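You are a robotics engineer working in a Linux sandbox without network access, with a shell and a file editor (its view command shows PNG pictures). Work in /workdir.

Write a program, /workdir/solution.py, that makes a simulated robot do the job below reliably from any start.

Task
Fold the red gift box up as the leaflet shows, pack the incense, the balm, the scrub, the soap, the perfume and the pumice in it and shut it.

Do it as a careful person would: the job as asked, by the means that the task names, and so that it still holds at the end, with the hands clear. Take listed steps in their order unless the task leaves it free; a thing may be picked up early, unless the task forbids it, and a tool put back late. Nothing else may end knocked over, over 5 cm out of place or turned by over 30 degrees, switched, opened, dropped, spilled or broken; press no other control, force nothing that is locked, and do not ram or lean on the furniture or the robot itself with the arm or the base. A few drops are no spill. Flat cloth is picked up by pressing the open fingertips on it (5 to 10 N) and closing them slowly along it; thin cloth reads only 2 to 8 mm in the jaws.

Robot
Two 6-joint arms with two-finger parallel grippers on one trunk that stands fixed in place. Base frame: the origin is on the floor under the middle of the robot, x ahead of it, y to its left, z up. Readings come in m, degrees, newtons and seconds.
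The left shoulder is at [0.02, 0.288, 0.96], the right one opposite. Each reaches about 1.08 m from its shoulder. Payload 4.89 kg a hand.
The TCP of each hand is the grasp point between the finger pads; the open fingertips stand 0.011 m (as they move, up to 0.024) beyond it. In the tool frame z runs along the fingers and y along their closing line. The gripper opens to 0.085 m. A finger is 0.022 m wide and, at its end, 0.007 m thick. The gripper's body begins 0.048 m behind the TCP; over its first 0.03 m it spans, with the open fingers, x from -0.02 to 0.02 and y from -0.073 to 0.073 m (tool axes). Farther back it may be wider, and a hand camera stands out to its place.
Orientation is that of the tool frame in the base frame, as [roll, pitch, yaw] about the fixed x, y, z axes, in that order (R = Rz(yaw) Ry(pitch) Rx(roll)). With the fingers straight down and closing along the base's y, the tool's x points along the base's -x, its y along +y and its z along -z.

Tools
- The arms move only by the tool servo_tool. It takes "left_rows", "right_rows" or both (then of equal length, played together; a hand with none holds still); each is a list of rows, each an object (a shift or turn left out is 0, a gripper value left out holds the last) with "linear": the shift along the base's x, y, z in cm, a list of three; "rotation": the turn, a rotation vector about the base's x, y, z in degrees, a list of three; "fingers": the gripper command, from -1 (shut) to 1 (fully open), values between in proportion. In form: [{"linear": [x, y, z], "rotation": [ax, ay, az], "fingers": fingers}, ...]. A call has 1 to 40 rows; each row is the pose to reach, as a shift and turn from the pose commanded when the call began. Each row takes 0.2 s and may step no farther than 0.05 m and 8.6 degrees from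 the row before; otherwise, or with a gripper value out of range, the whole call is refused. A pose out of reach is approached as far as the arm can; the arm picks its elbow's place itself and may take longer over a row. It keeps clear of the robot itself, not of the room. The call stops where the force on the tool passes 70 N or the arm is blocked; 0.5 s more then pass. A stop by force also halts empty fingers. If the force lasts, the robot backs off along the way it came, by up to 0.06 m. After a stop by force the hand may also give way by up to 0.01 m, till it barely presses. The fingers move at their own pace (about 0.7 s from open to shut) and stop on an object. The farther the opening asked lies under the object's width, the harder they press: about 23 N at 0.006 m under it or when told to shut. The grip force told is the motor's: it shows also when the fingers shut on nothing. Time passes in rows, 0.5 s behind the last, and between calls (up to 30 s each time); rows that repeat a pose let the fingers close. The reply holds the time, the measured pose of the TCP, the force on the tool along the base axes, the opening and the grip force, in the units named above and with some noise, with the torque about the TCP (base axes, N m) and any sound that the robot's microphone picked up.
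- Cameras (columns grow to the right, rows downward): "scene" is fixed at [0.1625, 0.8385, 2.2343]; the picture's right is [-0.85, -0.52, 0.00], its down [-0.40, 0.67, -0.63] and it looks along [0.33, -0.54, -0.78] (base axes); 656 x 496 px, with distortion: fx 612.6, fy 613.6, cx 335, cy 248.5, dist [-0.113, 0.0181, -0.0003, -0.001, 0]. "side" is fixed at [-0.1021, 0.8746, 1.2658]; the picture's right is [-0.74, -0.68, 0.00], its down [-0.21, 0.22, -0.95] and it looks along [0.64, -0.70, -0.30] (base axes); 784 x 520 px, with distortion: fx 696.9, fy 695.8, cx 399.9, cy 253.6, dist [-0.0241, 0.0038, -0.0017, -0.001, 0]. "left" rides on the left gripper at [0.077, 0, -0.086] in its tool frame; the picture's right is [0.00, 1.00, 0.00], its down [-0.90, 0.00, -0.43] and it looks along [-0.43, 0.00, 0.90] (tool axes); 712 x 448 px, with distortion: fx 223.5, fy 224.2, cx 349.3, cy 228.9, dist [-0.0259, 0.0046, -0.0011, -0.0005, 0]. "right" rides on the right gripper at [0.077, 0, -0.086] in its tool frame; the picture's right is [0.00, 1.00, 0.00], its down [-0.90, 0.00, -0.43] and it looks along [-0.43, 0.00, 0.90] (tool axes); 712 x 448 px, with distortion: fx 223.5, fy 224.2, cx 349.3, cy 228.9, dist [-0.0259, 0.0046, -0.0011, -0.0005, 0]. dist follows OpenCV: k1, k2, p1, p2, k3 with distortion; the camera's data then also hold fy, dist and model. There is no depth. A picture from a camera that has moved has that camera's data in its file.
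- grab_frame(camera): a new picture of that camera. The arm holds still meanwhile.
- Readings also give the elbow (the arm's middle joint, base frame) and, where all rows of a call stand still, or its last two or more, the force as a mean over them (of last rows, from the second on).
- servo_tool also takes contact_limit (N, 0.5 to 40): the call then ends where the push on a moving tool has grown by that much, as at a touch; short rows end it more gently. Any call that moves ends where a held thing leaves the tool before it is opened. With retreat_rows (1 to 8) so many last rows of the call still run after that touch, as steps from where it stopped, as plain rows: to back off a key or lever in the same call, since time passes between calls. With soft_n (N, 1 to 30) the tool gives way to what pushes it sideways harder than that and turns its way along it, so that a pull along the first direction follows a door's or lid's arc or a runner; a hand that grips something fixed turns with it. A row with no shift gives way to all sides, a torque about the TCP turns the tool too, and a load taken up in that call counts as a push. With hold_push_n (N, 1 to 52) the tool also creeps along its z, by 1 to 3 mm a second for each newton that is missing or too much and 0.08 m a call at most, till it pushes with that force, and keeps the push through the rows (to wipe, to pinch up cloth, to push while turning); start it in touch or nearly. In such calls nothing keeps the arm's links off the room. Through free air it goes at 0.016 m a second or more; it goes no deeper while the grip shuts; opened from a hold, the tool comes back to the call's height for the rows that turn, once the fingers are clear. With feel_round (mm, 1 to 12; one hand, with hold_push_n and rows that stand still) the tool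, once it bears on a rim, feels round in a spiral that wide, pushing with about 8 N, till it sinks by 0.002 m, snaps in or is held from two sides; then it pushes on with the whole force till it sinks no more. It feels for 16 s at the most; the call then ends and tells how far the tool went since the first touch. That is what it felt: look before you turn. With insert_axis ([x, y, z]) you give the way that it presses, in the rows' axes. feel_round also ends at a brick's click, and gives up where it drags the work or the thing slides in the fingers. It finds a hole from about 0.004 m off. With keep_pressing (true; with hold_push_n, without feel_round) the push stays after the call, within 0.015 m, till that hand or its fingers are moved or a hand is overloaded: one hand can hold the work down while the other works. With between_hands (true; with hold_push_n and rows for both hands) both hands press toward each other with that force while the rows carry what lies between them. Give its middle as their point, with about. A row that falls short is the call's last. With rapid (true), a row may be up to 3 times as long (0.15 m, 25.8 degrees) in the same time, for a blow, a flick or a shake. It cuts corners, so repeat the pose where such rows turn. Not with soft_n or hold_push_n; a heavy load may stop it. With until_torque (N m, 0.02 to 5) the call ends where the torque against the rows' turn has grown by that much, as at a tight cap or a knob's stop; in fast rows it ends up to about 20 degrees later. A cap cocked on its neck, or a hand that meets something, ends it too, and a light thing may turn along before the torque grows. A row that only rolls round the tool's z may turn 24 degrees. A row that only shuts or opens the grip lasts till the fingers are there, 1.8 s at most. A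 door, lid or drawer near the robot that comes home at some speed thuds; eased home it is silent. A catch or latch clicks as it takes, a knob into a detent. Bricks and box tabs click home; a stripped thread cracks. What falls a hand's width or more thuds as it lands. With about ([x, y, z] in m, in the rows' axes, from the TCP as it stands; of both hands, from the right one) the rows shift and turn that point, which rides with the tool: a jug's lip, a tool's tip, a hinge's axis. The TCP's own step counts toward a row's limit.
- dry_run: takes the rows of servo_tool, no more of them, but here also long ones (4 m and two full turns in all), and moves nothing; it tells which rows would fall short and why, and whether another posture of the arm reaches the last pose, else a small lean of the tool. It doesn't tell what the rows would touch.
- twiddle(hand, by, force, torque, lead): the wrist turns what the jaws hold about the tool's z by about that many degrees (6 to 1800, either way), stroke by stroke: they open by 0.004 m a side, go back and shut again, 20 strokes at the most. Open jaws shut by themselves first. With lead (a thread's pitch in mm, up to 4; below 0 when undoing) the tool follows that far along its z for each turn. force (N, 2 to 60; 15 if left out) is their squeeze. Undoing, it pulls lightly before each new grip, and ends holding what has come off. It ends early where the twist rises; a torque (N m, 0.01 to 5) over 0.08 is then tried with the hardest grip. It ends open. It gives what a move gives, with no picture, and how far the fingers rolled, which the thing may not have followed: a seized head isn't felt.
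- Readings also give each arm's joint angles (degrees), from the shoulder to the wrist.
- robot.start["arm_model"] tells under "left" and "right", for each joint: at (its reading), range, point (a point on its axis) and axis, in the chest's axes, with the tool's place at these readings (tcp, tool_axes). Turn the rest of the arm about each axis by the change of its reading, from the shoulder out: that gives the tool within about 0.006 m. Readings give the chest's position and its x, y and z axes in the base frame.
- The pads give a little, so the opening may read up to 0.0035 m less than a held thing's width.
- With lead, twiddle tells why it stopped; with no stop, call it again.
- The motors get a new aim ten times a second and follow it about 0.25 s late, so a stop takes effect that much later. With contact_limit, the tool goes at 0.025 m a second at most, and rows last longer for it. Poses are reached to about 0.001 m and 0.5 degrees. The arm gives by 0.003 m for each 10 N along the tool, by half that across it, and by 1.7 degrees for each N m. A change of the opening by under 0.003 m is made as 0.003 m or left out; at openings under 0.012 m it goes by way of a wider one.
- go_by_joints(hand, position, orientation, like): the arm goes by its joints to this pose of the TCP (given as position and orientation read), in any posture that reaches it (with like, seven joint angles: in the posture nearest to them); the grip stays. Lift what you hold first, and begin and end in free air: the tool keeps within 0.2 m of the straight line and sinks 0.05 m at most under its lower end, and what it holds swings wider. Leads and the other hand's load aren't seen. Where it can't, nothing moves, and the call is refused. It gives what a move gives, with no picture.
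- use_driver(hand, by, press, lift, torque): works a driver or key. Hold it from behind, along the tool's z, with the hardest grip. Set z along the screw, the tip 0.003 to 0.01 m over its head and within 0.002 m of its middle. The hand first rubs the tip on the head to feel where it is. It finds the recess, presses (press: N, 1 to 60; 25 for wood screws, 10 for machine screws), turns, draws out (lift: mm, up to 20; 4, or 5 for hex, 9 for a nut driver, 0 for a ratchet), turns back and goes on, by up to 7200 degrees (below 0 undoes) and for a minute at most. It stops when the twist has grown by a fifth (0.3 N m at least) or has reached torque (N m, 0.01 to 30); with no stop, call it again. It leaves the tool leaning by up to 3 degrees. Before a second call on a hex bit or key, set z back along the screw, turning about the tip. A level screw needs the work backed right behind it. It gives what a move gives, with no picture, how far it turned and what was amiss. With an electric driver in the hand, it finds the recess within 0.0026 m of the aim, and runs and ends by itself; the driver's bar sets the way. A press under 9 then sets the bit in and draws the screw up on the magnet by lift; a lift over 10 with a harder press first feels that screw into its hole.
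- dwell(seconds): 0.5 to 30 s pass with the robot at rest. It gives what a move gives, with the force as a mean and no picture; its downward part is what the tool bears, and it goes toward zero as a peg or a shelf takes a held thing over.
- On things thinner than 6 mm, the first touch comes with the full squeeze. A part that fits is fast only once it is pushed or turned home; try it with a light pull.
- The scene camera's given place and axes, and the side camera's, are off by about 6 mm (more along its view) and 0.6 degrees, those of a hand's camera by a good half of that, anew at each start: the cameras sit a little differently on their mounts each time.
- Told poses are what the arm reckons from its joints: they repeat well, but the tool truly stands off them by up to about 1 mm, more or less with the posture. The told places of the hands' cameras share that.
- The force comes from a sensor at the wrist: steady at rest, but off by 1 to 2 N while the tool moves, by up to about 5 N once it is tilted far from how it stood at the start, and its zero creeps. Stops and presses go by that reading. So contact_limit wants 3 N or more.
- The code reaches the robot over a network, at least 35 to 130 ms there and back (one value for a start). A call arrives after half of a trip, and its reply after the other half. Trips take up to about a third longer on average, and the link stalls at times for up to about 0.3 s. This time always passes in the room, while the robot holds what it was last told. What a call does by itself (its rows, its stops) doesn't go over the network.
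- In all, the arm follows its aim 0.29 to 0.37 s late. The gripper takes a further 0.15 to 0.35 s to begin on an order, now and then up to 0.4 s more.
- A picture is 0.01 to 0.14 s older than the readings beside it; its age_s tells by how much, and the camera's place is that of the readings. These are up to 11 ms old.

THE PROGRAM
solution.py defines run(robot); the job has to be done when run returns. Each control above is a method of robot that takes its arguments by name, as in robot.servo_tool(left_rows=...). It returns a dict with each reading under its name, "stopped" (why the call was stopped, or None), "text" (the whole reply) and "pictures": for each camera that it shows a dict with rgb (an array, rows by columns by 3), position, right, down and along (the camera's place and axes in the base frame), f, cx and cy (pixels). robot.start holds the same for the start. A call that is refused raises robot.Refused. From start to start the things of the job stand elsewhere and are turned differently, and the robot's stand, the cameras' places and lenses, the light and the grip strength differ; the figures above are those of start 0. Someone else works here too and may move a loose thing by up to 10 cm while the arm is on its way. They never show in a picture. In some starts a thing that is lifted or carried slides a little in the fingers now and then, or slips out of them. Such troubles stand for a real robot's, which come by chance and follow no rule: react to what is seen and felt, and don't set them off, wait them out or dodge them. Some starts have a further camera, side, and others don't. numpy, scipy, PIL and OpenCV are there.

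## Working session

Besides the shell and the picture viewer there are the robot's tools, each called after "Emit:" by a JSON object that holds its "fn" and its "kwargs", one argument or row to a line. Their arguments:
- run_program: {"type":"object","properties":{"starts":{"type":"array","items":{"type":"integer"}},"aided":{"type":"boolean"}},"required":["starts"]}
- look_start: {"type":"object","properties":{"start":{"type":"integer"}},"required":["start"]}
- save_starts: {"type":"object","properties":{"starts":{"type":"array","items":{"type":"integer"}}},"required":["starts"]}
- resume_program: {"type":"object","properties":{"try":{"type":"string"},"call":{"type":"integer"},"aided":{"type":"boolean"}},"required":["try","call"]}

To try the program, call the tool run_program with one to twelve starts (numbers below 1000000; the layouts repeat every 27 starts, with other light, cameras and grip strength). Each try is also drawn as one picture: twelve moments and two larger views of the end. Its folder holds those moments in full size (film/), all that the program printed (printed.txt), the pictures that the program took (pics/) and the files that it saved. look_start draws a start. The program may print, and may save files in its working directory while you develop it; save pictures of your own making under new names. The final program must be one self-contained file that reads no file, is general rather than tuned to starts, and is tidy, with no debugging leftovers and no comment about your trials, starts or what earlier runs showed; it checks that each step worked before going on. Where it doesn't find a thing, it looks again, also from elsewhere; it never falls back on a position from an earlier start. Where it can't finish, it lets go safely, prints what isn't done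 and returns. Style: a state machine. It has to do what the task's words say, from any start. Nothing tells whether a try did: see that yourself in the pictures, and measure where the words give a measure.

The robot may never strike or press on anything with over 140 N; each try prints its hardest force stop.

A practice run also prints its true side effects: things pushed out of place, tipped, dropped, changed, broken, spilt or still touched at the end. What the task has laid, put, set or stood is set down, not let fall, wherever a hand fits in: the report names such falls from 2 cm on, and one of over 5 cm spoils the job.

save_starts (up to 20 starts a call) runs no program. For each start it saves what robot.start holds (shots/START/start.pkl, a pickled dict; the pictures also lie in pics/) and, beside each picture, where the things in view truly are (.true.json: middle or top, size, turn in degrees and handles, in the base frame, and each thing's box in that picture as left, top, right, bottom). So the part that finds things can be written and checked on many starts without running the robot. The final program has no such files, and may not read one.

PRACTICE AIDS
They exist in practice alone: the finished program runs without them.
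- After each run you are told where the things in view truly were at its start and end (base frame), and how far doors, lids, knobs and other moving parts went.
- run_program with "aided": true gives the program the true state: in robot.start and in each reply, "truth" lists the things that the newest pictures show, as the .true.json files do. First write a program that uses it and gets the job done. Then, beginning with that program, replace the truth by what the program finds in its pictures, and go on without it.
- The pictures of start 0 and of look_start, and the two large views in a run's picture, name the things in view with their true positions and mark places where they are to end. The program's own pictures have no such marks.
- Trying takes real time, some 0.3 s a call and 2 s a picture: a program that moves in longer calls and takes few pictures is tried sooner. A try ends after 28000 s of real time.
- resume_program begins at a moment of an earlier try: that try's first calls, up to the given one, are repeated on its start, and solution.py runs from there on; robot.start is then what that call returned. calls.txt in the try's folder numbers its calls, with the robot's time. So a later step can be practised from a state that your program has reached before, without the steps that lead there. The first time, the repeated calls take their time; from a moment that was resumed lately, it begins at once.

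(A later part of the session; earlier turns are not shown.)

```bash
cd /workdir && sed -n 1,520p solution.py
```

```text
"""Fold the red gift box as its leaflet shows, pack the six things into it and shut it.

The hands' cameras find the blank, the table's edge and the things. The blank is slid to the table's front edge and
folded crease by crease: one hand pins it while the other swings a panel past the angle that it springs back from.
A model of the blank, fitted to the red outline in the pictures, tells after each step how the panels stand.
`Job`, at the end, is the state machine. Lengths are in metres, angles in degrees and forces in newtons.
"""
import itertools
import re
from collections import Counter, namedtuple

import cv2
import numpy as np
from scipy.optimize import least_squares
from scipy.spatial import cKDTree
from scipy.spatial.transform import Rotation

HANDS = ("left", "right")
UP = np.array([0.0, 0.0, 1.0])
AHEAD = np.array([1.0, 0.0, 0.0])
HALF_FINGER, PAD = 0.011, 0.007  # half a finger's width, and its thickness
Pose = namedtuple("Pose", "p R w")  # TCP position, tool axes as columns, opening


class Trouble(Exception):
    """A step did not work."""


class Astray(Trouble):
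    """The box doesn't lie where it can be worked on."""


def unit(v):
    v = np.asarray(v, float)
    return v / np.linalg.norm(v)


def turn(axis, degrees):
    """The matrix of a turn about an axis."""
    return Rotation.from_rotvec(unit(axis) * np.radians(degrees)).as_matrix()


def cs(degrees):
    """Cosine and sine."""
    return np.cos(np.radians(degrees)), np.sin(np.radians(degrees))


def tool_axes(fingers, camera):
    """Tool orientation from where the fingers point and the side that the camera is on."""
    z = unit(fingers)
    x = unit(camera - z * (camera @ z))
    return np.column_stack([x, np.cross(z, x), z])


def tip_reach(opening):
    """How far the fingertips stand beyond the TCP; they swing forward as they close."""
    return np.sqrt(0.0575 ** 2 - (opening / 2 - 0.0057) ** 2) - 0.033


def tips_at(point, R, opening):
    """The pose that puts the middle between the two fingertips' ends at a point."""
    return Pose(point - R[:, 2] * tip_reach(opening), R, opening)


def tips_of(pose):
    """The middle between the two fingertips' ends."""
    return pose.p + pose.R[:, 2] * tip_reach(pose.w)


def shifted(pose, by):
    return pose._replace(p=pose.p + by)


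def at_height(pose, z):
    return pose._replace(p=np.append(pose.p[:2], z))


def steps(a, b, size):
    """Values after a, up to and including b, at most `size` apart."""
    return np.linspace(a, b, int(np.ceil(abs(b - a) / size - 1e-9)) + 1)[1:]


# --- Arms -------------------------------------------------------------------------------------------------------------


class Chain:
    """One arm's kinematics, from the robot's own arm model."""

    def __init__(self, model, chest):
        self.used = [i for i, axis in enumerate(model["axis"]) if any(axis)]
        self.angles, self.limits, self.axes = (np.array(model[key])[self.used] for key in ("at", "range", "axis"))
        self.points = np.array(model["point"])[self.used] + chest
        self.tcp, self.tool = np.array(model["tcp"]) + chest, np.array(model["tool_axes"]).T

    def forward(self, joints):
        """The tool's place and axes, and each joint's point and axis."""
        R, shift, points, axes = np.eye(3), np.zeros(3), [], []
        for point, axis, change in zip(self.points, self.axes, joints - self.angles):
            points.append(R @ point + shift)
            axes.append(R @ axis)
            joint = turn(axis, change)
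            shift, R = shift + R @ (point - joint @ point), R @ joint
        return R @ self.tcp + shift, R @ self.tool, np.array(points), np.array(axes)

    def solve(self, pose):
        """Joint angles for a pose, or None where it is out of reach or near a joint's limit."""
        joints = self.angles.copy()
        for _ in range(40):
            p, R, points, axes = self.forward(joints)
            error = np.r_[pose.p - p, 0.3 * Rotation.from_matrix(pose.R @ R.T).as_rotvec()]
            if np.linalg.norm(error) < 2e-4:
                joints[5] = (joints[5] + 180) % 360 - 180
                inside = (joints > self.limits[:, 0] + 4) & (joints < self.limits[:, 1] - 4)
                return joints if inside.all() else None
            J = np.vstack([np.cross(axes, p - points).T, 0.3 * axes.T])
            change = np.degrees(J.T @ np.linalg.solve(J @ J.T + 1e-4 * np.eye(6), error))
            joints += change * min(1, 25 / np.abs(change[:5]).max())
        return None


class Arms:
    """Plays paths of absolute poses and keeps track of what each hand was last told."""

    def __init__(self, robot):
        self.robot = robot
        self.last = robot.start
        self.aim = {hand: self.measured(hand) for hand in HANDS}
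        self.pressing = {}  # the poses of hands that hold the card down
        self.carrying, self.clicks = False, 0
        self.chain = {hand: Chain(robot.start["arm_model"][hand], robot.start["chest position"]) for hand in HANDS}

    def measured(self, hand):
        R = Rotation.from_euler("xyz", self.last[hand + "_orientation"], degrees=True).as_matrix()
        return Pose(np.array(self.last[hand + "_position"]), R, self.last[hand + "_opening"])

    def force(self, hand):
        return np.array(self.last.get(hand + "_mean force") or self.last[hand + "_ft_force"])

    def sync(self, hand):
        """Go on from where the hand really is."""
        self.aim[hand] = self.measured(hand)._replace(w=self.aim[hand].w)

    def reaches(self, hand, pose, ends=(-np.inf, np.inf)):
        """Whether the arm gets to a pose with its elbow bent and its forearm between two y."""
        joints = self.chain[hand].solve(pose)
        return joints is not None and joints[2] > 14 and ends[0] < self.chain[hand].forward(joints)[2][3, 1] < ends[1]

    def forearm(self, hand, pose):
        """Points along the arm from its elbow to its wrist, at a pose within reach."""
        chain = self.chain[hand]
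        points = chain.forward(chain.solve(pose))[2]
        return np.linspace(points[2:-1], points[3:], 12).reshape(-1, 3)

    def drawn_in(self, hand, pose):
        """A pose on the way, moved toward the shoulder as far as the arm needs."""
        inward = unit((self.chain[hand].points[0] - pose.p) * (1, 1, 0))
        nearer = (shifted(pose, by * inward) for by in np.arange(0, 0.2, 0.02))
        return next((trial for trial in nearer if self.reaches(hand, trial)), pose)

    def halfway(self, hand, goal):
        """An orientation on the way to a pose that keeps the wrist within its range."""
        chain = self.chain[hand]
        joints = chain.solve(goal)
        if joints is None:
            raise Trouble("the %s hand can't reach %s" % (hand, goal.p.round(3)))
        return chain.forward((joints + np.array(self.last[hand + "_joint angles"])[chain.used]) / 2)[1]

    def rows_through(self, hand, poses, step=0.04, swing=8.0):
        """A path through poses, cut into rows that shift and turn by no more than `step` and `swing`."""
        rows, a = [], self.aim[hand]
        for b in poses:
            spin = Rotation.from_matrix(b.R @ a.R.T).as_rotvec()
            n = max(np.linalg.norm(b.p - a.p) / step, np.degrees(np.linalg.norm(spin)) / swing, 1)
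            for t in steps(0, 1, 1 / n):
                rows.append(Pose(a.p + t * (b.p - a.p), Rotation.from_rotvec(t * spin).as_matrix() @ a.R, b.w))
            a = b
        return rows

    def _call(self, chunk, options):
        rows = {}
        for hand, poses in chunk.items():
            origin = self.aim[hand]
            rows[hand + "_rows"] = [{
                "linear": (100 * (pose.p - origin.p)).tolist(),
                "rotation": Rotation.from_matrix(pose.R @ origin.R.T).as_rotvec(degrees=True).tolist(),
                "fingers": float(np.clip(pose.w / 0.0425 - 1, -1, 1))} for pose in poses]
        self.last = self.robot.servo_tool(**rows, **options)
        self.clicks += len(re.findall(r"\bclick\b", self.last["text"]))
        for hand, poses in chunk.items():
            self.aim[hand] = poses[-1]
        return self.last["stopped"]

    def play(self, paths, **options):
        """Play rows for one or both hands. Returns why it stopped early, or None."""
        length = max(len(rows) for rows in paths.values())
        paths = {hand: rows + rows[-1:] * (length - len(rows)) for hand, rows in paths.items()}
        while length:
            count = min(length, 40)
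            for hand, rows in paths.items():
                turned = [Rotation.from_matrix(pose.R @ self.aim[hand].R.T).magnitude() for pose in rows[:count]]
                count = next((i for i, angle in enumerate(turned) if angle > 2.9), count)
            stop = self._call({hand: rows[:count] for hand, rows in paths.items()}, options)
            if stop:
                for hand in paths:
                    self.sync(hand)
                self.press_again([hand for hand in self.pressing if hand not in paths])
                if self.carrying or "left the tool" not in stop:
                    return stop
                count = min(int(re.search(r"row (\d+)", stop).group(1)), count)
                paths = {hand: self.rows_through(hand, rows[count - 1:]) for hand, rows in paths.items()}
                return self.play(paths, **options)
            for hand in paths:
                give = 0.012 + np.linalg.norm(self.force(hand)) / 1200
                if np.linalg.norm(self.measured(hand).p - self.aim[hand].p) > give:
                    self.sync(hand)
                    return "the %s hand fell short" % hand
            paths = {hand: rows[count:] for hand, rows in paths.items()}
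            length -= count
        return None

    def press_again(self, hands):
        """A stop of one hand makes the other give way too."""
        for hand in hands:
            self.sync(hand)
            self._call({hand: self.rows_through(hand, [self.pressing[hand]], step=0.005)}, {})

    def lean_on(self, hand, way, force, stiffness, reach):
        """Step along a direction until the hand pushes with a force. Returns how far it went to the first touch."""
        free, gone, push = self.force(hand), 0.0, 0.0
        while push < 0.85 * force:
            if gone > reach + force / stiffness:
                raise Trouble("the %s hand felt nothing to push on" % hand)
            step = (force - push) / stiffness
            self.move(hand, shifted(self.aim[hand], way * step), step=0.004, rest=3)
            gone, push = gone + step, (free - self.force(hand)) @ way
        return gone - push / stiffness

    def move_both(self, paths, step=0.04, swing=8.0, rest=0, **options):
        """Move hands through lists of poses; `rest` rows at the end stand still and give a mean force."""
        rows = {hand: self.rows_through(hand, poses, step, swing) for hand, poses in paths.items()}
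        stop = self.play({hand: poses + poses[-1:] * rest for hand, poses in rows.items()}, **options)
        if stop:
            raise Trouble(stop)

    def move(self, hand, *poses, **options):
        """Move one hand through poses."""
        self.move_both({hand: poses}, **options)

    def arrive(self, hand, *poses, **options):
        """Move through free air and come to rest."""
        self.move(hand, *poses, rest=3, **options)
        self.sync(hand)

    def way_over(self, hand, pose, z):
        """Poses that lead up to a level, across and down to a pose."""
        a, b = (q if q.p[2] >= z else self.drawn_in(hand, at_height(q, z)) for q in (self.aim[hand], pose))
        return [a, self.drawn_in(hand, Pose((a.p + b.p) / 2, self.halfway(hand, pose), b.w)), b, pose]

    def grip(self, hand, opening):
        self.move(hand, self.aim[hand]._replace(w=opening))

    def touch(self, hand, by, limit=4.0, step=0.003):
        """Feel along a shift until something is touched; tells whether it was."""
        stop = self.play({hand: self.rows_through(hand, [shifted(self.aim[hand], by)], step)}, contact_limit=limit)
        if stop and "left the tool" in stop:
            raise Trouble(stop)
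        return stop is not None


# --- The box ----------------------------------------------------------------------------------------------------------

# The blank, in metres. u runs from the floor panel's middle toward the robot, v toward the lid.
CARD = 0.003
FLOOR_U, FLOOR_V, EAR_V, LID_V, FLAP_V, WING_U = 0.1015, 0.0815, 0.0783, 0.1305, 0.2835, 0.097
WALL, WALL_TOP, INNER_WALL, WING, FLAP = 0.049, 0.007, 0.046, 0.04, 0.0405
TAB_U = (0.039, 0.0725)
# The two ways in which the empty box can rest once its back wall is creased.
ON_FLOOR, ON_LID = {"floor": 0, "back wall": 32}, {"floor": 30, "back wall": 0}
Panel = namedtuple("Panel", "parent hinge out outline")


def blank_panels():
    """Each panel's parent, a point on its crease, the way it lies from there, and its convex outline.

    The floor and the back wall have no parent: both turn against the table, about the crease between them."""
    def panel(parent, hinge, out, *outline):
        return Panel(parent, np.r_[hinge, CARD / 2], np.r_[out, 0.0], np.array(outline))

    def strip(parent, start, end, half, end_half=None):
        far = end_half or half
        outline = (-half, start), (half, start), (far, end), (-far, end)
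        return panel(parent, (0, start), (0, np.sign(end - start)), *outline)

    ridge, rim = -FLOOR_V - WALL - WALL_TOP, FLOOR_U + WALL
    panels = {"floor": strip(None, FLOOR_V, -FLOOR_V, FLOOR_U),
              "front wall": strip("floor", -FLOOR_V, -FLOOR_V - WALL, FLOOR_U),
              "wall top": strip("front wall", -FLOOR_V - WALL, ridge, 0.0985),
              "inner wall": strip("wall top", ridge, ridge - INNER_WALL, 0.0985, 0.096),
              "back wall": strip(None, FLOOR_V, LID_V, FLOOR_U),
              "lid": strip("back wall", LID_V, FLAP_V, WING_U),
              "flap": strip("lid", FLAP_V, FLAP_V + FLAP, 0.0915, 0.0795)}
    side = (FLOOR_U, -EAR_V), (rim, -EAR_V), (rim, EAR_V), (FLOOR_U, EAR_V)
    wing = ((WING_U, 0.1365), (0.111, 0.1445), (0.125, 0.159), (WING_U + WING, 0.182), (WING_U + WING, 0.2613),
            (WING_U, 0.2765))
    tab = [(u, ridge - INNER_WALL - v) for u, v in zip(TAB_U + TAB_U[::-1], (0, 0, 0.003, 0.003))]
    for name, su in (("near", 1), ("far", -1)):
        def mirrored(parent, *points):
            return panel(parent, *(np.multiply(point, (su, 1)) for point in points))

        panels[name + " side"] = mirrored("floor", (FLOOR_U, 0), (1, 0), *side)
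        for end, sv, tip in (("front", -1, 0.1369), ("back", 1, 0.1349)):
            ear = np.multiply([(0.104, EAR_V), (0.1485, EAR_V), (0.1485, tip - 0.016), (0.1385, tip), (0.104, tip)],
                              (1, sv))
            panels["%s %s ear" % (name, end)] = mirrored(name + " side", (0, sv * EAR_V), (0, sv), *ear)
        panels[name + " wing"] = mirrored("lid", (WING_U, 0), (1, 0), *wing)
        panels[name + " tab"] = mirrored("inner wall", (0, 0), (0, -1), *tab)
    return panels


def blank_edges(spacing=0.007):
    """Points along the edges of each panel's two faces: the panel's index, the point, the face's and rim's normal."""
    edges = []
    for index, (name, panel) in enumerate(PANELS.items()):
        for a, b in zip(panel.outline, np.roll(panel.outline, 1, axis=0)):
            rim = unit(np.cross(np.r_[b - a, 0], UP))
            rim *= np.sign(rim[:2] @ (a - panel.outline.mean(axis=0)))
            count = int(np.linalg.norm(b - a) / spacing)
            for point in np.linspace(a, b, count + 2)[1:-1]:
                if name != "inner wall" or not TAB_U[0] - 0.002 < abs(point[0]) < TAB_U[1] + 0.002:
                    edges += [(index, np.r_[point, z], face, rim) for z, face in ((0, -UP), (CARD, UP))]
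    return [np.array(column) for column in zip(*edges)]


PANELS = blank_panels()
EDGE_PANEL, EDGE_POINT, EDGE_FACE, EDGE_RIM = blank_edges()


class Box:
    """Where the box lies and how far each crease is bent, in degrees."""

    def __init__(self, origin, heading, angles=None):
        self.origin, self.heading = np.array(origin, float), (heading + 180) % 360 - 180
        self.angles = dict.fromkeys(PANELS, 0.0) if angles is None else dict(angles)
        self.V = np.array([*cs(heading), 0.0])
        self.U = np.cross(self.V, UP) * np.sign(-self.V[1])
        self.axes = np.column_stack([self.U, self.V, UP])

    def at(self, u, v, z=0.0):
        return self.origin + self.axes @ [u, v, z]

    def local(self, point):
        return (point - self.origin) @ self.axes

    def covers(self, point):
        """Whether a point lies over the floor panel."""
        return (np.abs(self.local(point)[:2]) < (FLOOR_U, FLOOR_V)).all()

    def changed(self, changes):
        """A copy with amounts added to "x", "y", "z", "heading" or a panel's angle."""
        angles = {name: angle + changes.get(name, 0) for name, angle in self.angles.items()}
        origin = self.origin + [changes.get(key, 0) for key in "xyz"]
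        return Box(origin, self.heading + changes.get("heading", 0), angles)

    def bent(self, angles):
        """A copy with some panels at other angles."""
        return Box(self.origin, self.heading, {**self.angles, **angles})

    def placements(self):
        """Each panel's turn and shift from the flat blank into the room."""
        placed = {None: (self.axes, self.origin)}
        for name, panel in PANELS.items():
            R, shift = placed[panel.parent]
            if self.angles[name]:
                bend = turn(np.cross(panel.out, UP), self.angles[name])
                R, shift = R @ bend, shift + R @ (panel.hinge - bend @ panel.hinge)
            placed[name] = R, shift
        return [np.array(column) for column in zip(*(placed[name] for name in PANELS))]

    def edges(self):
        """Points along all edges of the card."""
        turns, shifts = self.placements()
        return np.einsum("nij,nj->ni", turns[EDGE_PANEL], EDGE_POINT) + shifts[EDGE_PANEL]

    def tray(self):
        """The corners of the space over the floor panel that the items fill."""
        return np.array([self.at(u, v, z) for u in (-0.098, 0.098) for v in (-0.072, 0.075) for z in (CARD, 0.025)])

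    def corners(self):
        """The corners of both faces, panel by panel."""
        return [np.array([(u, v, z) for u, v in panel.outline for z in (0, CARD)]) @ R.T + shift
                for panel, R, shift in zip(PANELS.values(), *self.placements())]


# --- Pictures ---------------------------------------------------------------------------------------------------------

RED_RATIO = 1.8  # red over green, between the card's and the table's
BLEED = 0.3  # pixels by which blur makes the card look larger


def sample(image, pixels, outside=0):
    x, y = (np.ascontiguousarray(pixels[..., i], np.float32) for i in (0, 1))
    return cv2.remap(image, x, y, cv2.INTER_LINEAR, borderValue=outside)


class View:
    """A picture and its camera. `mounts` holds how each camera truly sits: a turn and a shift in its own axes."""

    def __init__(self, camera, picture, opening, mounts):
        self.camera, self.mounts = camera, mounts
        self.position = np.array(picture["position"])
        self.axes = np.column_stack([picture[key] for key in ("right", "down", "along")])
        self.focal = np.array([picture["f"], picture.get("fy", picture["f"])])
        self.centre = np.array([picture["cx"], picture["cy"]])
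        self.distortion = picture.get("dist", np.zeros(5))
        self.rgb = cv2.GaussianBlur(picture["rgb"].astype(np.float32), (0, 0), 0.8) + 2
        y, x = (np.indices(self.rgb.shape[:2]).T - self.centre[::-1]).T / self.focal[0]
        fingers = (y > 0.135) & (np.abs(x) < (opening / 2 + 0.013) / 0.12 + 1.9 * (y - 0.135))
        self.seen = np.float32(~(fingers & (camera in HANDS)))
        r, g, b = self.rgb.transpose(2, 0, 1)
        red = (r > RED_RATIO * g) & (g < 1.6 * b) & (r > 20)
        bright = g > 0.3 * np.percentile(g, 80)
        self.evidence = np.where(red, 1, -np.float32(bright)) * self.seen  # 1: red card, -1: plainly not, 0: unknown

    def eye(self):
        return self.position + self.axes @ self.mounts[self.camera][3:]

    def project(self, points):
        """Pixels of points; those far outside the picture are kept on their side of it."""
        local = (points - self.eye()) @ self.axes @ Rotation.from_rotvec(self.mounts[self.camera][:3]).as_matrix()
        aside = np.linalg.norm(local[..., :2], axis=-1)
        depth = np.maximum(local[..., 2], aside * (0.3 if self.camera in HANDS else 0.8))
        x, y = local[..., 0] / depth, local[..., 1] / depth
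        k1, k2, p1, p2, k3 = self.distortion
        r2 = x * x + y * y
        radial = 1 + r2 * (k1 + r2 * (k2 + r2 * k3))
        bent = [x * radial + 2 * p1 * x * y + p2 * (r2 + 2 * x * x),
                y * radial + 2 * p2 * x * y + p1 * (r2 + 2 * y * y)]
        return np.stack(bent, axis=-1) * self.focal + self.centre

    def silhouette(self, corners):
        """The pixels that convex bodies cover, each given by its corners."""
        mask = np.zeros(self.seen.shape, np.uint8)
        pixels = np.int32(16 * self.project(np.vstack(corners)))
        for panel in np.split(pixels, np.cumsum([len(points) for points in corners])[:-1]):
            cv2.fillConvexPoly(mask, cv2.convexHull(panel), 1, shift=4)
        return mask

    def outline_matches(self, box, reach):
        """The model's edge points on its silhouette, their outward normals, and where red ends along these."""
        def ray(start, offsets):
            return start[:, None] + normals[:, None] * np.array(offsets)[:, None]

        turns, points = box.placements()[0][EDGE_PANEL], box.edges()
        face, rim = (np.einsum("nij,nj->ni", turns, normals) for normals in (EDGE_FACE, EDGE_RIM))
        sight = points - self.eye()
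        index = np.flatnonzero(np.sum(face * sight, axis=1) * np.sum(rim * sight, axis=1) < 0)
        pixels, along, outward = (self.project((points + 0.001 * by)[index])
                                  for by in (0, np.cross(face, rim), face + rim))
        normals = (along - pixels)[:, ::-1] * (1, -1)
        normals *= (np.sign(np.sum(normals * (outward - pixels), axis=1)) / np.linalg.norm(normals, axis=1))[:, None]
        offsets = np.arange(-reach, reach + 0.1, 0.5)
        red = sample(self.evidence, ray(pixels, offsets)) > 0.3
        ends = red[:, :-1] & ~red[:, 1:]
        end = pixels + normals * offsets[1:][np.argmin(np.where(ends, np.abs(offsets[1:]), 1e3), axis=1)][:, None]
        good = ends.any(axis=1) & (sample(self.evidence, ray(end, [-3, 4, 6])) * (1, -1, -1) > 0.9).all(axis=1)
        good &= ~sample(self.silhouette(box.corners()), ray(pixels, [3, 5])).any(axis=1)
        green = sample(self.rgb[..., 1], ray(end, np.arange(-3.25, 4.5, 0.5)))
        dark = np.clip((green[:, -1:] - green) / np.maximum(green[:, -1:] - green[:, :1], 1), 0, 1)
        found = end + normals * (0.5 * dark.sum(axis=1, keepdims=True) - 3.5)
        return index[good], normals[good], found[good]


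def overlap(box, views):
    """Red pixels under the model's silhouette, less the plainly not red ones."""
    corners = box.corners()
    return sum(np.sum(view.evidence * view.silhouette(corners)) for view in views)


def climb(box, views, strides, halvings):
    """Move the model by ever shorter strides while it covers the red better."""
    best = overlap(box, views)
    for scale in 0.5 ** np.arange(halvings):
        moved = True
        while moved:
            moved = False
            for key, sign in itertools.product(strides, (1, -1)):
                trial = box.changed({key: sign * scale * strides[key]})
                score = overlap(trial, views)
                if score > best:
                    box, best, moved = trial, score, True
    return box


def fit_outline(box, views, spreads, cameras=(), bleed_spread=0.05, reaches=(12, 6, 3, 2)):
    """Fit the model's outline to the pictures, and with it the mounts of the cameras named.

    `spreads` tells what may change and by about how much, `reaches` within how many pixels edges are sought in
    each round. Returns the box and the number of edge points that agree."""
    mounts, start = views[0].mounts, box
    scale = np.r_[list(spreads.values()), np.tile([0.007] * 3 + [0.004] * 3, len(cameras)), bleed_spread]

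    def apply(x):
        values = x * scale
        mounts.update(zip(cameras, values[len(spreads):-1].reshape(-1, 6)))
        return start.changed(dict(zip(spreads, values))), BLEED + values[-1]

    def misses(x):
        box, bleed = apply(x)
        points = box.edges()
        return np.concatenate([np.sum((view.project(points[index]) - found) * normals, axis=1) + bleed
                               for view, (index, normals, found) in zip(views, matches)])

    x = np.zeros(len(scale))
    for reach in reaches:
        matches = [view.outline_matches(apply(x)[0], reach) for view in views]
        x = least_squares(lambda x: np.r_[misses(x), 0.5 * x], x, loss="cauchy", f_scale=reach / 4, max_nfev=12).x
    return apply(x)[0], int(np.sum(np.abs(misses(x)) < 0.6 * reach))


class Grid:
```

```bash
cd /workdir && sed -n 520,960p solution.py
```

```text
class Grid:
    """A level patch of the room, seen from above: rows run along x, columns along y."""

    def __init__(self, low, high, cell):
        self.cell = cell
        self.xy = np.stack(np.meshgrid(*(np.arange(a, b, cell) for a, b in zip(low, high)), indexing="ij"), axis=-1)

    def pixels(self, view, z):
        return view.project(np.dstack([self.xy, np.full(self.xy.shape[:2], z)]))


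def find_blank(views, table):
    """The flat blank, from the largest red patch on the table."""
    grid = Grid((0.4, -0.8), (1.3, 0.8), 0.005)
    red = sum(sample(view.evidence, grid.pixels(view, table)) for view in views) > 0.5
    count, labels, stats, _ = cv2.connectedComponentsWithStats(np.uint8(red))
    if count < 2:
        raise Trouble("the blank is not in sight")
    patch = grid.xy[labels == 1 + np.argmax(stats[1:, cv2.CC_STAT_AREA])]
    length = np.linalg.eigh(np.cov(patch.T))[1][:, 1]
    trials = []
    for way in (length, -length):
        box = Box(np.r_[patch.mean(axis=0) - 0.055 * way, table], np.degrees(np.arctan2(way[1], way[0])))
        box = climb(box, views, {"x": 0.02, "y": 0.02, "z": 0.02, "heading": 6}, 3)
        trials.append(fit_outline(box, views, {"x": 0.02, "y": 0.02, "z": 0.02, "heading": 5}, bleed_spread=0.5))
    box, agreeing = max(trials, key=lambda trial: trial[1])
    if agreeing < 80:
        raise Trouble("the red patch doesn't look like the blank")
    return box


class Table:
    """The table top: its height, its front edge's x and its two ends' y."""

    def __init__(self, views, box):
        self.z = box.origin[2]
        grid = Grid((0.4, -1.0), (1.0, 1.0), 0.002)
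        x, y = grid.xy[:, 0, 0], grid.xy[0, :, 1]
        plans = []
        for view in views:
            pixels = grid.pixels(view, self.z)
            clear = sample(view.seen * (cv2.dilate(view.evidence, np.ones((9, 9))) < 0.5), pixels) > 0.99
            plans.append(np.where(clear[..., None], np.log(sample(view.rgb, pixels) + 1), np.nan))
        inside = x < box.origin[0]
        self.edge = self.first_step([plan[inside][::-1, np.abs(y) < 0.45] for plan in plans], x[inside][::-1])
        self.ends = []
        for sign in (-1, 1):
            outer = np.flatnonzero(sign * y > 0.4)[::sign]
            sideways = [plan[x > self.edge + 0.01][:, outer].swapaxes(0, 1) for plan in plans]
            self.ends.append(self.first_step(sideways, y[outer]))

    def corners(self):
        """Two opposite corners of the part that things are sought on."""
        return (self.edge, self.ends[0]), (self.edge + 0.6, self.ends[1])

    @staticmethod
    def first_step(plans, places):
        """Where, going through the rows, the colour first changes along nearly a whole row."""
        change = np.linalg.norm(np.concatenate([plan[6:] - plan[:-6] for plan in plans], axis=1), axis=2)
        strength = np.array([np.nanpercentile(row, 20) if np.isfinite(row).sum() > 120 else 0 for row in change])
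        first = np.flatnonzero(strength > np.clip(0.4 * strength.max(), 0.025, 0.11))
        if not len(first):
            raise Trouble("the table's edge is not in sight")
        near = slice(first[0], first[0] + 8)
        return np.average(places[3:-3][near], weights=strength[near] ** 3)


Kind = namedtuple("Kind", "length width height hue")  # hue: log red/green and log blue/green against the table's
KINDS = {"incense": Kind(0.045, 0.045, 0.022, None),
         "balm": Kind(0.045, 0.045, 0.022, (-0.35, -0.07)),
         "scrub": Kind(0.045, 0.045, 0.022, (0.04, -0.56)),
         "soap": Kind(0.052, 0.036, 0.020, (0.29, 0.16)),
         "perfume": Kind(0.058, 0.028, 0.022, (0.07, 0.44)),
         "pumice": Kind(0.050, 0.034, 0.019, (-0.05, 0.09))}
GREYS = ("incense", "pumice")
Item = namedtuple("Item", "name p yaw score")  # p: the middle of its underside; yaw: of its length


def is_tin(name):
    return KINDS[name].length == KINDS[name].width


class Colours:
    """Which pixels of a view have an item's colour, and which show bare ground. Labels and glare count as pumice."""

    def __init__(self, view, table, box):
        self.view = view
        log = np.log(view.rgb)
        hue = log[..., [0, 2]] - log[..., 1:2]
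        top = Grid((table.edge, table.ends[0]), (table.edge + 0.4, table.ends[1]), 0.004).pixels(view, table.z)
        plain = sample(hue, top)[sample(view.evidence, top) < -0.99]
        hue -= np.median(plain, axis=0) if len(plain) else 0
        near = np.float32((np.abs(hue).max(axis=2) < 0.07) & (view.evidence < 0))[..., None]
        hue -= cv2.blur(hue * near, (101, 101)) / (cv2.blur(near, (101, 101))[..., None] + 0.02)
        brightness = cv2.medianBlur(np.uint8(view.rgb[..., 0].clip(0, 255)), 5)
        around = cv2.morphologyEx(brightness, cv2.MORPH_CLOSE, np.ones((91, 91)))
        dark = view.rgb[..., 0] < 0.5 * around
        card = (view.evidence > 0) & (cv2.dilate(view.silhouette(box.corners()), np.ones((15, 15))) > 0)
        self.masks = {"incense": dark & (np.abs(hue).max(axis=2) < 0.25)}
        for name, kind in list(KINDS.items())[1:]:
            size, (a, b) = np.linalg.norm(kind.hue), unit(kind.hue)
            toward, aside = hue @ (a, b), np.abs(hue @ (-b, a))
            self.masks[name] = (toward > 0.5 * size) & (toward < 1.8 * size + 0.05) & (aside < 0.05 + 0.2 * toward)
        tray = view.silhouette([box.tray()]) > 0
        coloured = np.any([self.masks[name] for name in KINDS if name not in GREYS], axis=0)
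        grey = tray & ~coloured & (view.rgb[..., 0] < 1.6 * view.rgb[..., 1])
        for name in GREYS:
            self.masks[name] = np.where(tray, grey, self.masks[name])
        table_top = (np.abs(hue).max(axis=2) < 0.15) & ~self.masks["pumice"]
        self.masks["bare"] = np.where(tray, ~grey, table_top | card)
        self.dark = dark & ~tray

    def plan(self, mask, grid, z):
        """A mask laid on a level; NaN where the camera doesn't see."""
        pixels = grid.pixels(self.view, z)
        return np.where(sample(self.view.seen, pixels) > 0.99, sample(np.float32(mask), pixels), np.nan)

    def match(self, name, grid, z, yaws):
        """How well the item's top and the bare ground around it match, for each yaw and cell."""
        kind, masks = KINDS[name], self.masks
        body, top = (np.nan_to_num(self.plan(mask, grid, z + kind.height))
                     for mask in (masks[name], masks[name] | masks["pumice"]))
        lettering = np.ones((int(0.0025 / grid.cell) * 2 + 1,) * 2)
        body, top = (cv2.morphologyEx(plan, cv2.MORPH_CLOSE, lettering) for plan in (body, top))
        ground = masks["bare"] & ~masks[name] & ~(self.dark & (name == "incense"))
        bare = np.nan_to_num(np.fmax(self.plan(ground, grid, z), self.plan(ground, grid, z + kind.height)), nan=0.5)
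        half = int(0.045 / grid.cell)
        x, y = np.mgrid[-half:half + 1, -half:half + 1] * grid.cell

        def mean(image, depth):
            kernel = np.float32(np.clip(depth / grid.cell + 0.5, 0, 1))
            return cv2.filter2D(image, -1, kernel / kernel.sum(), borderType=cv2.BORDER_CONSTANT).clip(0, 1)

        scores = []
        for c, s in map(cs, yaws):
            along, across = np.abs(x * c + y * s), np.abs(y * c - x * s)
            if is_tin(name):
                depth = unlabelled = kind.width / 2 - np.hypot(x, y)
            else:
                depth = np.minimum(kind.length / 2 - along, kind.width / 2 - across)
                unlabelled = np.minimum(depth, across - 0.3 * kind.width)
            around = mean(bare, np.minimum(-depth, depth + 0.008))
            scores.append(around ** 2 * mean(top, depth) * np.sqrt(mean(body, unlabelled)))
        return np.array(scores)


def find_item(name, colours, low, high, z, taken=()):
    """The best match for an item between two corners, away from places that are taken. Steep views count most."""
    def within(grid, low, high):
        return ((grid.xy > low) & (grid.xy < high)).all(axis=2)

    grid = Grid(np.subtract(low, 0.045), np.add(high, 0.045), 0.002)
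    yaws = [0] if is_tin(name) else np.arange(0, 180, 12)
    scores, weights = [], []
    for seen in colours:
        down = seen.view.eye()[2] - z
        steep = down ** 2 / (down ** 2 + np.sum((grid.xy - seen.view.eye()[:2]) ** 2, axis=2))
        in_view = cv2.erode(sample(seen.view.seen, grid.pixels(seen.view, z + 0.02)), np.ones((15, 15))) > 0.99
        weights.append(steep ** 2 * in_view)
        scores.append(seen.match(name, grid, z, yaws))
    votes = [weight * cv2.dilate(score.max(axis=0), np.ones((7, 7))) for weight, score in zip(weights, scores)]
    total = sum(votes) / (sum(weights) + 0.02) * within(grid, low, high)
    for place in taken:
        total *= np.linalg.norm(grid.xy - place[:2], axis=2) > 0.027
    cell = np.unravel_index(np.argmax(total), total.shape)
    best = np.argmax([vote[cell] for vote in votes])
    near = scores[best] * within(grid, grid.xy[cell] - 0.007, grid.xy[cell] + 0.007)
    k, i, j = np.unravel_index(np.argmax(near), near.shape)
    place, yaws = grid.xy[i, j], [0] if is_tin(name) else yaws[k] + np.arange(-9, 10, 1.5)
    grid = Grid(place - 0.049, place + 0.049, 0.0007)
    near = colours[best].match(name, grid, z, yaws) * within(grid, place - 0.004, place + 0.004)
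    k, i, j = np.unravel_index(np.argmax(near), near.shape)
    return Item(name, np.r_[grid.xy[i, j], z], yaws[k], total[cell])


# --- The scene --------------------------------------------------------------------------------------------------------

# x, |y|, height over the table and lean of a hand that looks over the table
OVERVIEWS = (0.72, 0.30, 0.42, 10), (0.80, 0.19, 0.36, 10), (0.84, 0.34, 0.34, 0), (0.74, 0.24, 0.44, 20)


def overview_pose(hand, number, table):
    """One of the poses from which a hand's camera sees its half of the table."""
    x, y, height, lean = OVERVIEWS[number % len(OVERVIEWS)]
    c, s = cs(lean)
    place = np.array([x, y if hand == "left" else -y, table + height])
    return Pose(place, tool_axes(-UP * c + AHEAD * s, -AHEAD), 0.0)


class Scene:
    """What the cameras have shown: the table, the box, the items and whatever else stands about."""

    def __init__(self, robot, arms):
        self.robot, self.arms = robot, arms
        self.mounts = {camera: np.zeros(6) for camera in HANDS + ("scene",)}
        self.table = self.box = self.clutter = None
        self.items = {}
        self.fallen = set()  # the items that have slipped from the fingers; they may lie on a side or on another
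        self.missed = set()  # the items that a close look has failed to make out
        self.locked = ()  # the panels that the tabs hold fast
        self.rocks = False  # whether the box may rest on its lid
        self.calibrated = self.folded = False

    def view(self, camera):
        picture = self.robot.grab_frame(camera=camera)["pictures"][camera]
        return View(camera, picture, self.arms.measured(camera).w if camera in HANDS else 0.0, self.mounts)

    def track(self, views, doubted=(), least=30):
        """Find the box again, and the angles of panels that may be anywhere. Returns how far the box has moved."""
        def with_angles(box):
            ranges = [np.arange(0, 97 if "wall" in name else 111, 6 * len(doubted)) - box.angles[name]
                      for name in doubted]
            trials = [box.changed(dict(zip(doubted, changes))) for changes in itertools.product(*ranges)]
            best = climb(max(trials, key=lambda trial: overlap(trial, views)), views, dict.fromkeys(doubted, 6), 2)
            if overlap(best, views) > overlap(box, views) + 40:
                box = best
            bent = {name: 4 if name in doubted else 0.5
                    for name, angle in box.angles.items() if angle > 5 and name not in self.locked}
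            return fit_outline(box, views, {"x": 0.01, "y": 0.01, "heading": 2, **bent}, reaches=reaches)

        reaches = (12, 6, 3, 2) if self.calibrated else (12, 8, 6)
        postures = [self.box.bent(rest) for rest in (ON_FLOOR, ON_LID)] if self.rocks else [self.box]
        pairs = [(posture, climb(posture, views, {"x": 0.02, "y": 0.02, "heading": 5}, 3)) for posture in postures]
        before, moved = max(pairs, key=lambda pair: overlap(pair[1], views))
        box, agreeing = max(with_angles(before), with_angles(moved), key=lambda trial: trial[1])
        if agreeing < least:
            raise Trouble("the box's outline is not where the red is")
        self.box = Box(box.origin, box.heading, {**before.angles, **{name: box.angles[name] for name in doubted}})
        return max(np.linalg.norm(box.at(0, v) - before.at(0, v)) for v in (-FLOOR_V, FLAP_V))

    def level(self, point):
        """The height that an item at this place stands on."""
        return self.table.z + CARD * self.box.covers(point)

    def search(self, name, colours, low, high):
        """The best match for an item between two corners, beside the others or, if it fell, on top of one."""
        others = [other for other in self.items.values() if other.name != name]
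        level = self.level(np.r_[np.add(low, high) / 2, 0])
        item = find_item(name, colours, low, high, level, [other.p for other in others])
        found = [item._replace(p=np.append(item.p[:2], self.level(item.p)))]
        for other in others if name in self.fallen else ():
            if self.box.covers(other.p) and not {name, other.name} <= set(GREYS):
                top = other.p[2] + KINDS[other.name].height
                found.append(find_item(name, colours, other.p[:2] - 0.022, other.p[:2] + 0.022, top))
        return max(found, key=lambda match: match.score)

    def find_items(self, views, names):
        """Look for items all over the table, the most striking colours first, and note what else stands there.

        One that has fallen is sought near where it fell: first as it should look, and last as it may have landed."""
        table = self.table
        colours = [Colours(view, table, self.box) for view in views]
        last = {name: self.items.pop(name).p[:2] for name in names if name in self.items}
        for name in sorted(names, key=GREYS.__contains__):
            looks = [(table.corners(), 0.3)]
            if name in self.fallen and name in last:
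                near = last[name] - 0.15, last[name] + 0.15
                looks = [(near, 0.3), *looks, (near, 0.12)]
            for area, least in looks:
                item = self.search(name, colours, *area)
                if item.score > least:
                    self.items[name] = item
                    break
            else:
                raise Trouble("the %s is not in sight" % name)
        grid = Grid(*table.corners(), 0.005)
        free = sum(np.nan_to_num(seen.plan(seen.masks["bare"] & ~seen.dark, grid, table.z))
                   for seen in colours if seen.view.camera in HANDS)
        taken = np.uint8(free < 0.5)
        for item in self.items.values():
            taken[np.linalg.norm(grid.xy - item.p[:2], axis=2) < 0.036] = 0
        self.clutter = grid.xy[cv2.morphologyEx(taken, cv2.MORPH_OPEN, np.ones((5, 5))) > 0]

    def sight(self, hand, name):
        """Find an item again with the camera of the hand that hovers over it; None if it isn't there."""
        item, colours = self.items[name], Colours(self.view(hand), self.table, self.box)
        for reach, least in ((0.03, 0.55), (0.13, 0.25 if name in self.fallen | self.missed else 0.45)):
            found = self.search(name, [colours], item.p[:2] - reach, item.p[:2] + reach)
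            if found.score > least:
                self.items[name] = found
                return found
        self.missed.add(name)
        return None

    def strays(self, views):
        """The items that are plainly seen outside the box."""
        colours = [Colours(view, self.table, self.box) for view in views]
        found = [self.search(name, colours, *self.table.corners()) for name in KINDS]
        return [item.name for item in found if item.score > 0.55 and not self.box.covers(item.p)]

    def obstacles(self, without, box):
        """Points on everything but one item that a hand could run into."""
        edges = box.edges()
        points = [edges[edges[:, 2] > self.table.z + 0.006]]
        points += [item_rim(item) for item in self.items.values() if item.name != without]
        points += [np.c_[self.clutter, np.full(len(self.clutter), self.table.z + z)] for z in (0.015, 0.04, 0.07)]
        return np.vstack(points)


def item_rim(item):
    """Points round the top of an item."""
    kind, (c, s) = KINDS[item.name], cs(np.arange(0, 360, 7.5))
    rim = np.c_[c, s] if is_tin(item.name) else np.clip(np.sqrt(2) * np.c_[c, s], -1, 1)
    rim = np.c_[rim * (kind.length / 2, kind.width / 2), np.full(len(c), kind.height)]
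    return item.p + rim @ turn(UP, item.yaw).T


# --- Folding ----------------------------------------------------------------------------------------------------------

CRADLE = 0.034  # the opening with which the fingers straddle the crease between lid and flap
# How far the lid is ajar and its flap bent as it is tucked in; the bends allow for the give of card and arm.
TUCK = (24, 75), (23, 92), (22, 108), (21, 122), (18, 125), (15, 122), (12, 116)


class Flap:
    """A panel that is swung up about its crease by the sides of the fingers.

    It lies flat from `hinge` toward `out`; the fingers open `along` the crease, with the hand's camera toward `camera`.
    A fingertip pushes `press` into the panel's underside, `depth` in from its edge."""

    def __init__(self, hinge, out, length, along, camera, opening=0.05):
        self.hinge, self.out, self.length, self.along, self.camera = hinge, out, length, along, camera
        self.opening = opening

    def contact(self, angle, press, depth, lean=0.0):
        """Where a fingertip's leading corner goes: (outward, up) from the crease."""
        c, s = cs(angle)
        edge = np.array([self.length * c + CARD / 2 * s, self.length * s - CARD / 2 * c])
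        c, s = cs(max(90 - lean, angle))
        return edge - depth * np.array([c, s]) + press * np.array([-s, c])

    def pose(self, first, second, lean=0.0):
        """The pose that puts the two fingers at their contacts."""
        half = self.along * (self.opening + PAD) / 2
        a = self.hinge + half + self.out * first[0] + UP * first[1]
        b = self.hinge - half + self.out * second[0] + UP * second[1]
        c, s = cs(lean)
        across = unit(np.cross(b - a, UP * c + self.out * s))
        across *= np.sign(across @ self.out)
        down = np.cross(across, unit(b - a))
        R = tool_axes(down * -np.sign(down[2]), across * np.sign(self.camera @ self.out))
        return tips_at((a + b) / 2 + across * HALF_FINGER, R, self.opening)

    def both(self, angle, press, depth, lean=0.0):
        """The pose with both fingers at the same contact."""
        point = self.contact(angle, press, depth, lean)
        return self.pose(point, point, lean)


class Folder:
    """The hands' work on the card. `front` is the hand at the front wall's end, `back` the one at the lid's."""

    def __init__(self, arms, scene):
        self.arms, self.scene = arms, scene

    box = property(lambda self: self.scene.box)
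    front = property(lambda self: "left" if self.box.V[1] < 0 else "right")
    back = property(lambda self: "right" if self.box.V[1] < 0 else "left")

    def safe_level(self):
        return max(self.box.edges()[:, 2].max() + 0.055, self.box.origin[2] + 0.12)

    def over(self, hand, pose):
        """Take a hand to a pose, by way of a level above the box."""
        self.arms.arrive(hand, *self.arms.way_over(hand, pose, self.safe_level()))

    def views_from(self, poses):
        """Take hands to poses, and a picture from each."""
        paths = {hand: self.arms.way_over(hand, pose, self.safe_level()) for hand, pose in poses.items()}
        self.arms.move_both(paths, rest=3)
        for hand in poses:
            self.arms.sync(hand)
        return [self.scene.view(hand) for hand in poses]

    def lookout(self, hand, spin=0.0, u=0.0, z=0.17):
        """A pose from which a hand's camera sees its end of the box."""
        box, sv = self.box, 1 if hand == self.back else -1
        v, z = (-0.01, 0.26) if self.scene.rocks and hand == self.front else (0.065 + 0.205 * sv, z)
        z = max(z, self.safe_level() - box.origin[2] + 0.015 * sv)
        c, s = cs(spin)
        return Pose(box.at(u, v, z), tool_axes(-UP, sv * box.V * c + box.U * s), 0.0)

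    def press(self, hand, force, stiffness):
        """Feel down to what lies just below the fingers, and keep pressing on it."""
        if not self.arms.touch(hand, -0.018 * UP):
            raise Trouble("the %s hand found nothing to press on" % hand)
        self.arms.lean_on(hand, -UP, force, stiffness, 0.006)
        self.arms.pressing[hand] = self.arms.aim[hand]

    def pin(self, hand, u, v, toward=0.0, lean=26.0):
        """A pose just over the flat card, with shut fingers that lean away from the other hand."""
        box, (c, s), (tc, ts) = self.box, cs(lean), cs(toward)
        along = box.V * (1 if hand == self.back else -1)
        away = along * tc + box.U * ts
        R = tool_axes(-UP * c - away * s, box.U * tc - along * ts)
        return tips_at(box.at(u, v, CARD + 0.008) + (UP * s - away * c) * PAD, R, 0.0)

    def hold(self, hand, u, v, force=25, **leaning):
        """Pin the card to the table."""
        self.over(hand, self.pin(hand, u, v, **leaning))
        self.press(hand, force, 2100)
        self.confirm(hand)

    def with_lid(self, pose):
        """Poses that take a fingertip round the back wall's crease, from the table to above the raised lid."""
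        arm, axis = tips_of(pose) - self.box.at(0, FLOOR_V, CARD / 2), np.cross(self.box.V, UP)
        return [shifted(pose, turn(axis, angle) @ arm - arm) for angle in range(0, 53, 4)]

    def hold_lid(self, u, v, **leaning):
        """Rock the box back onto its lid and pin that to the table."""
        path = self.with_lid(self.pin(self.front, u, v, **leaning))[::-1]
        self.over(self.front, path[0])
        self.box.angles.update(ON_LID)
        self.arms.move(self.front, *path, rest=2)
        self.press(self.front, 25, 2100)
        self.confirm(self.front)

    def free_lid(self):
        """Let go of the lid so that, if it rises, it does so slowly and with the other hand out of its way."""
        self.box.angles.update(ON_FLOOR)
        self.over(self.back, self.lookout(self.back))
        self.arms.pressing.clear()
        self.arms.arrive(self.front, *self.with_lid(self.arms.aim[self.front]))

    def lower_tray(self):
        """Rock the box forward onto its floor, with the lid between one hand above it and one below its near edge."""
        box, arms = self.box, self.arms
        self.over(self.front, self.pin(self.front, -0.02, 0.18))
        self.slip_under(self.back, Flap(box.at(0, 0.25, -0.002), box.U, WING_U - 0.002, box.V, box.U, 0.0), 36, 0.026)
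        above, below = self.with_lid(arms.aim[self.front]), self.with_lid(arms.aim[self.back])[:7]
        box.angles.update(ON_FLOOR)
        arms.move_both({self.front: above, self.back: below})
        arms.arrive(self.back, shifted(below[-1], 0.03 * box.U))

    def confirm(self, holder):
        """With the box held, the free hand's camera tells exactly where it lies."""
        hand = self.front if holder == self.back else self.back
        if self.scene.track([self.scene.view(hand)], least=12) > 0.012:
            raise Trouble("the box has moved")

    def let_go(self, hand):
```

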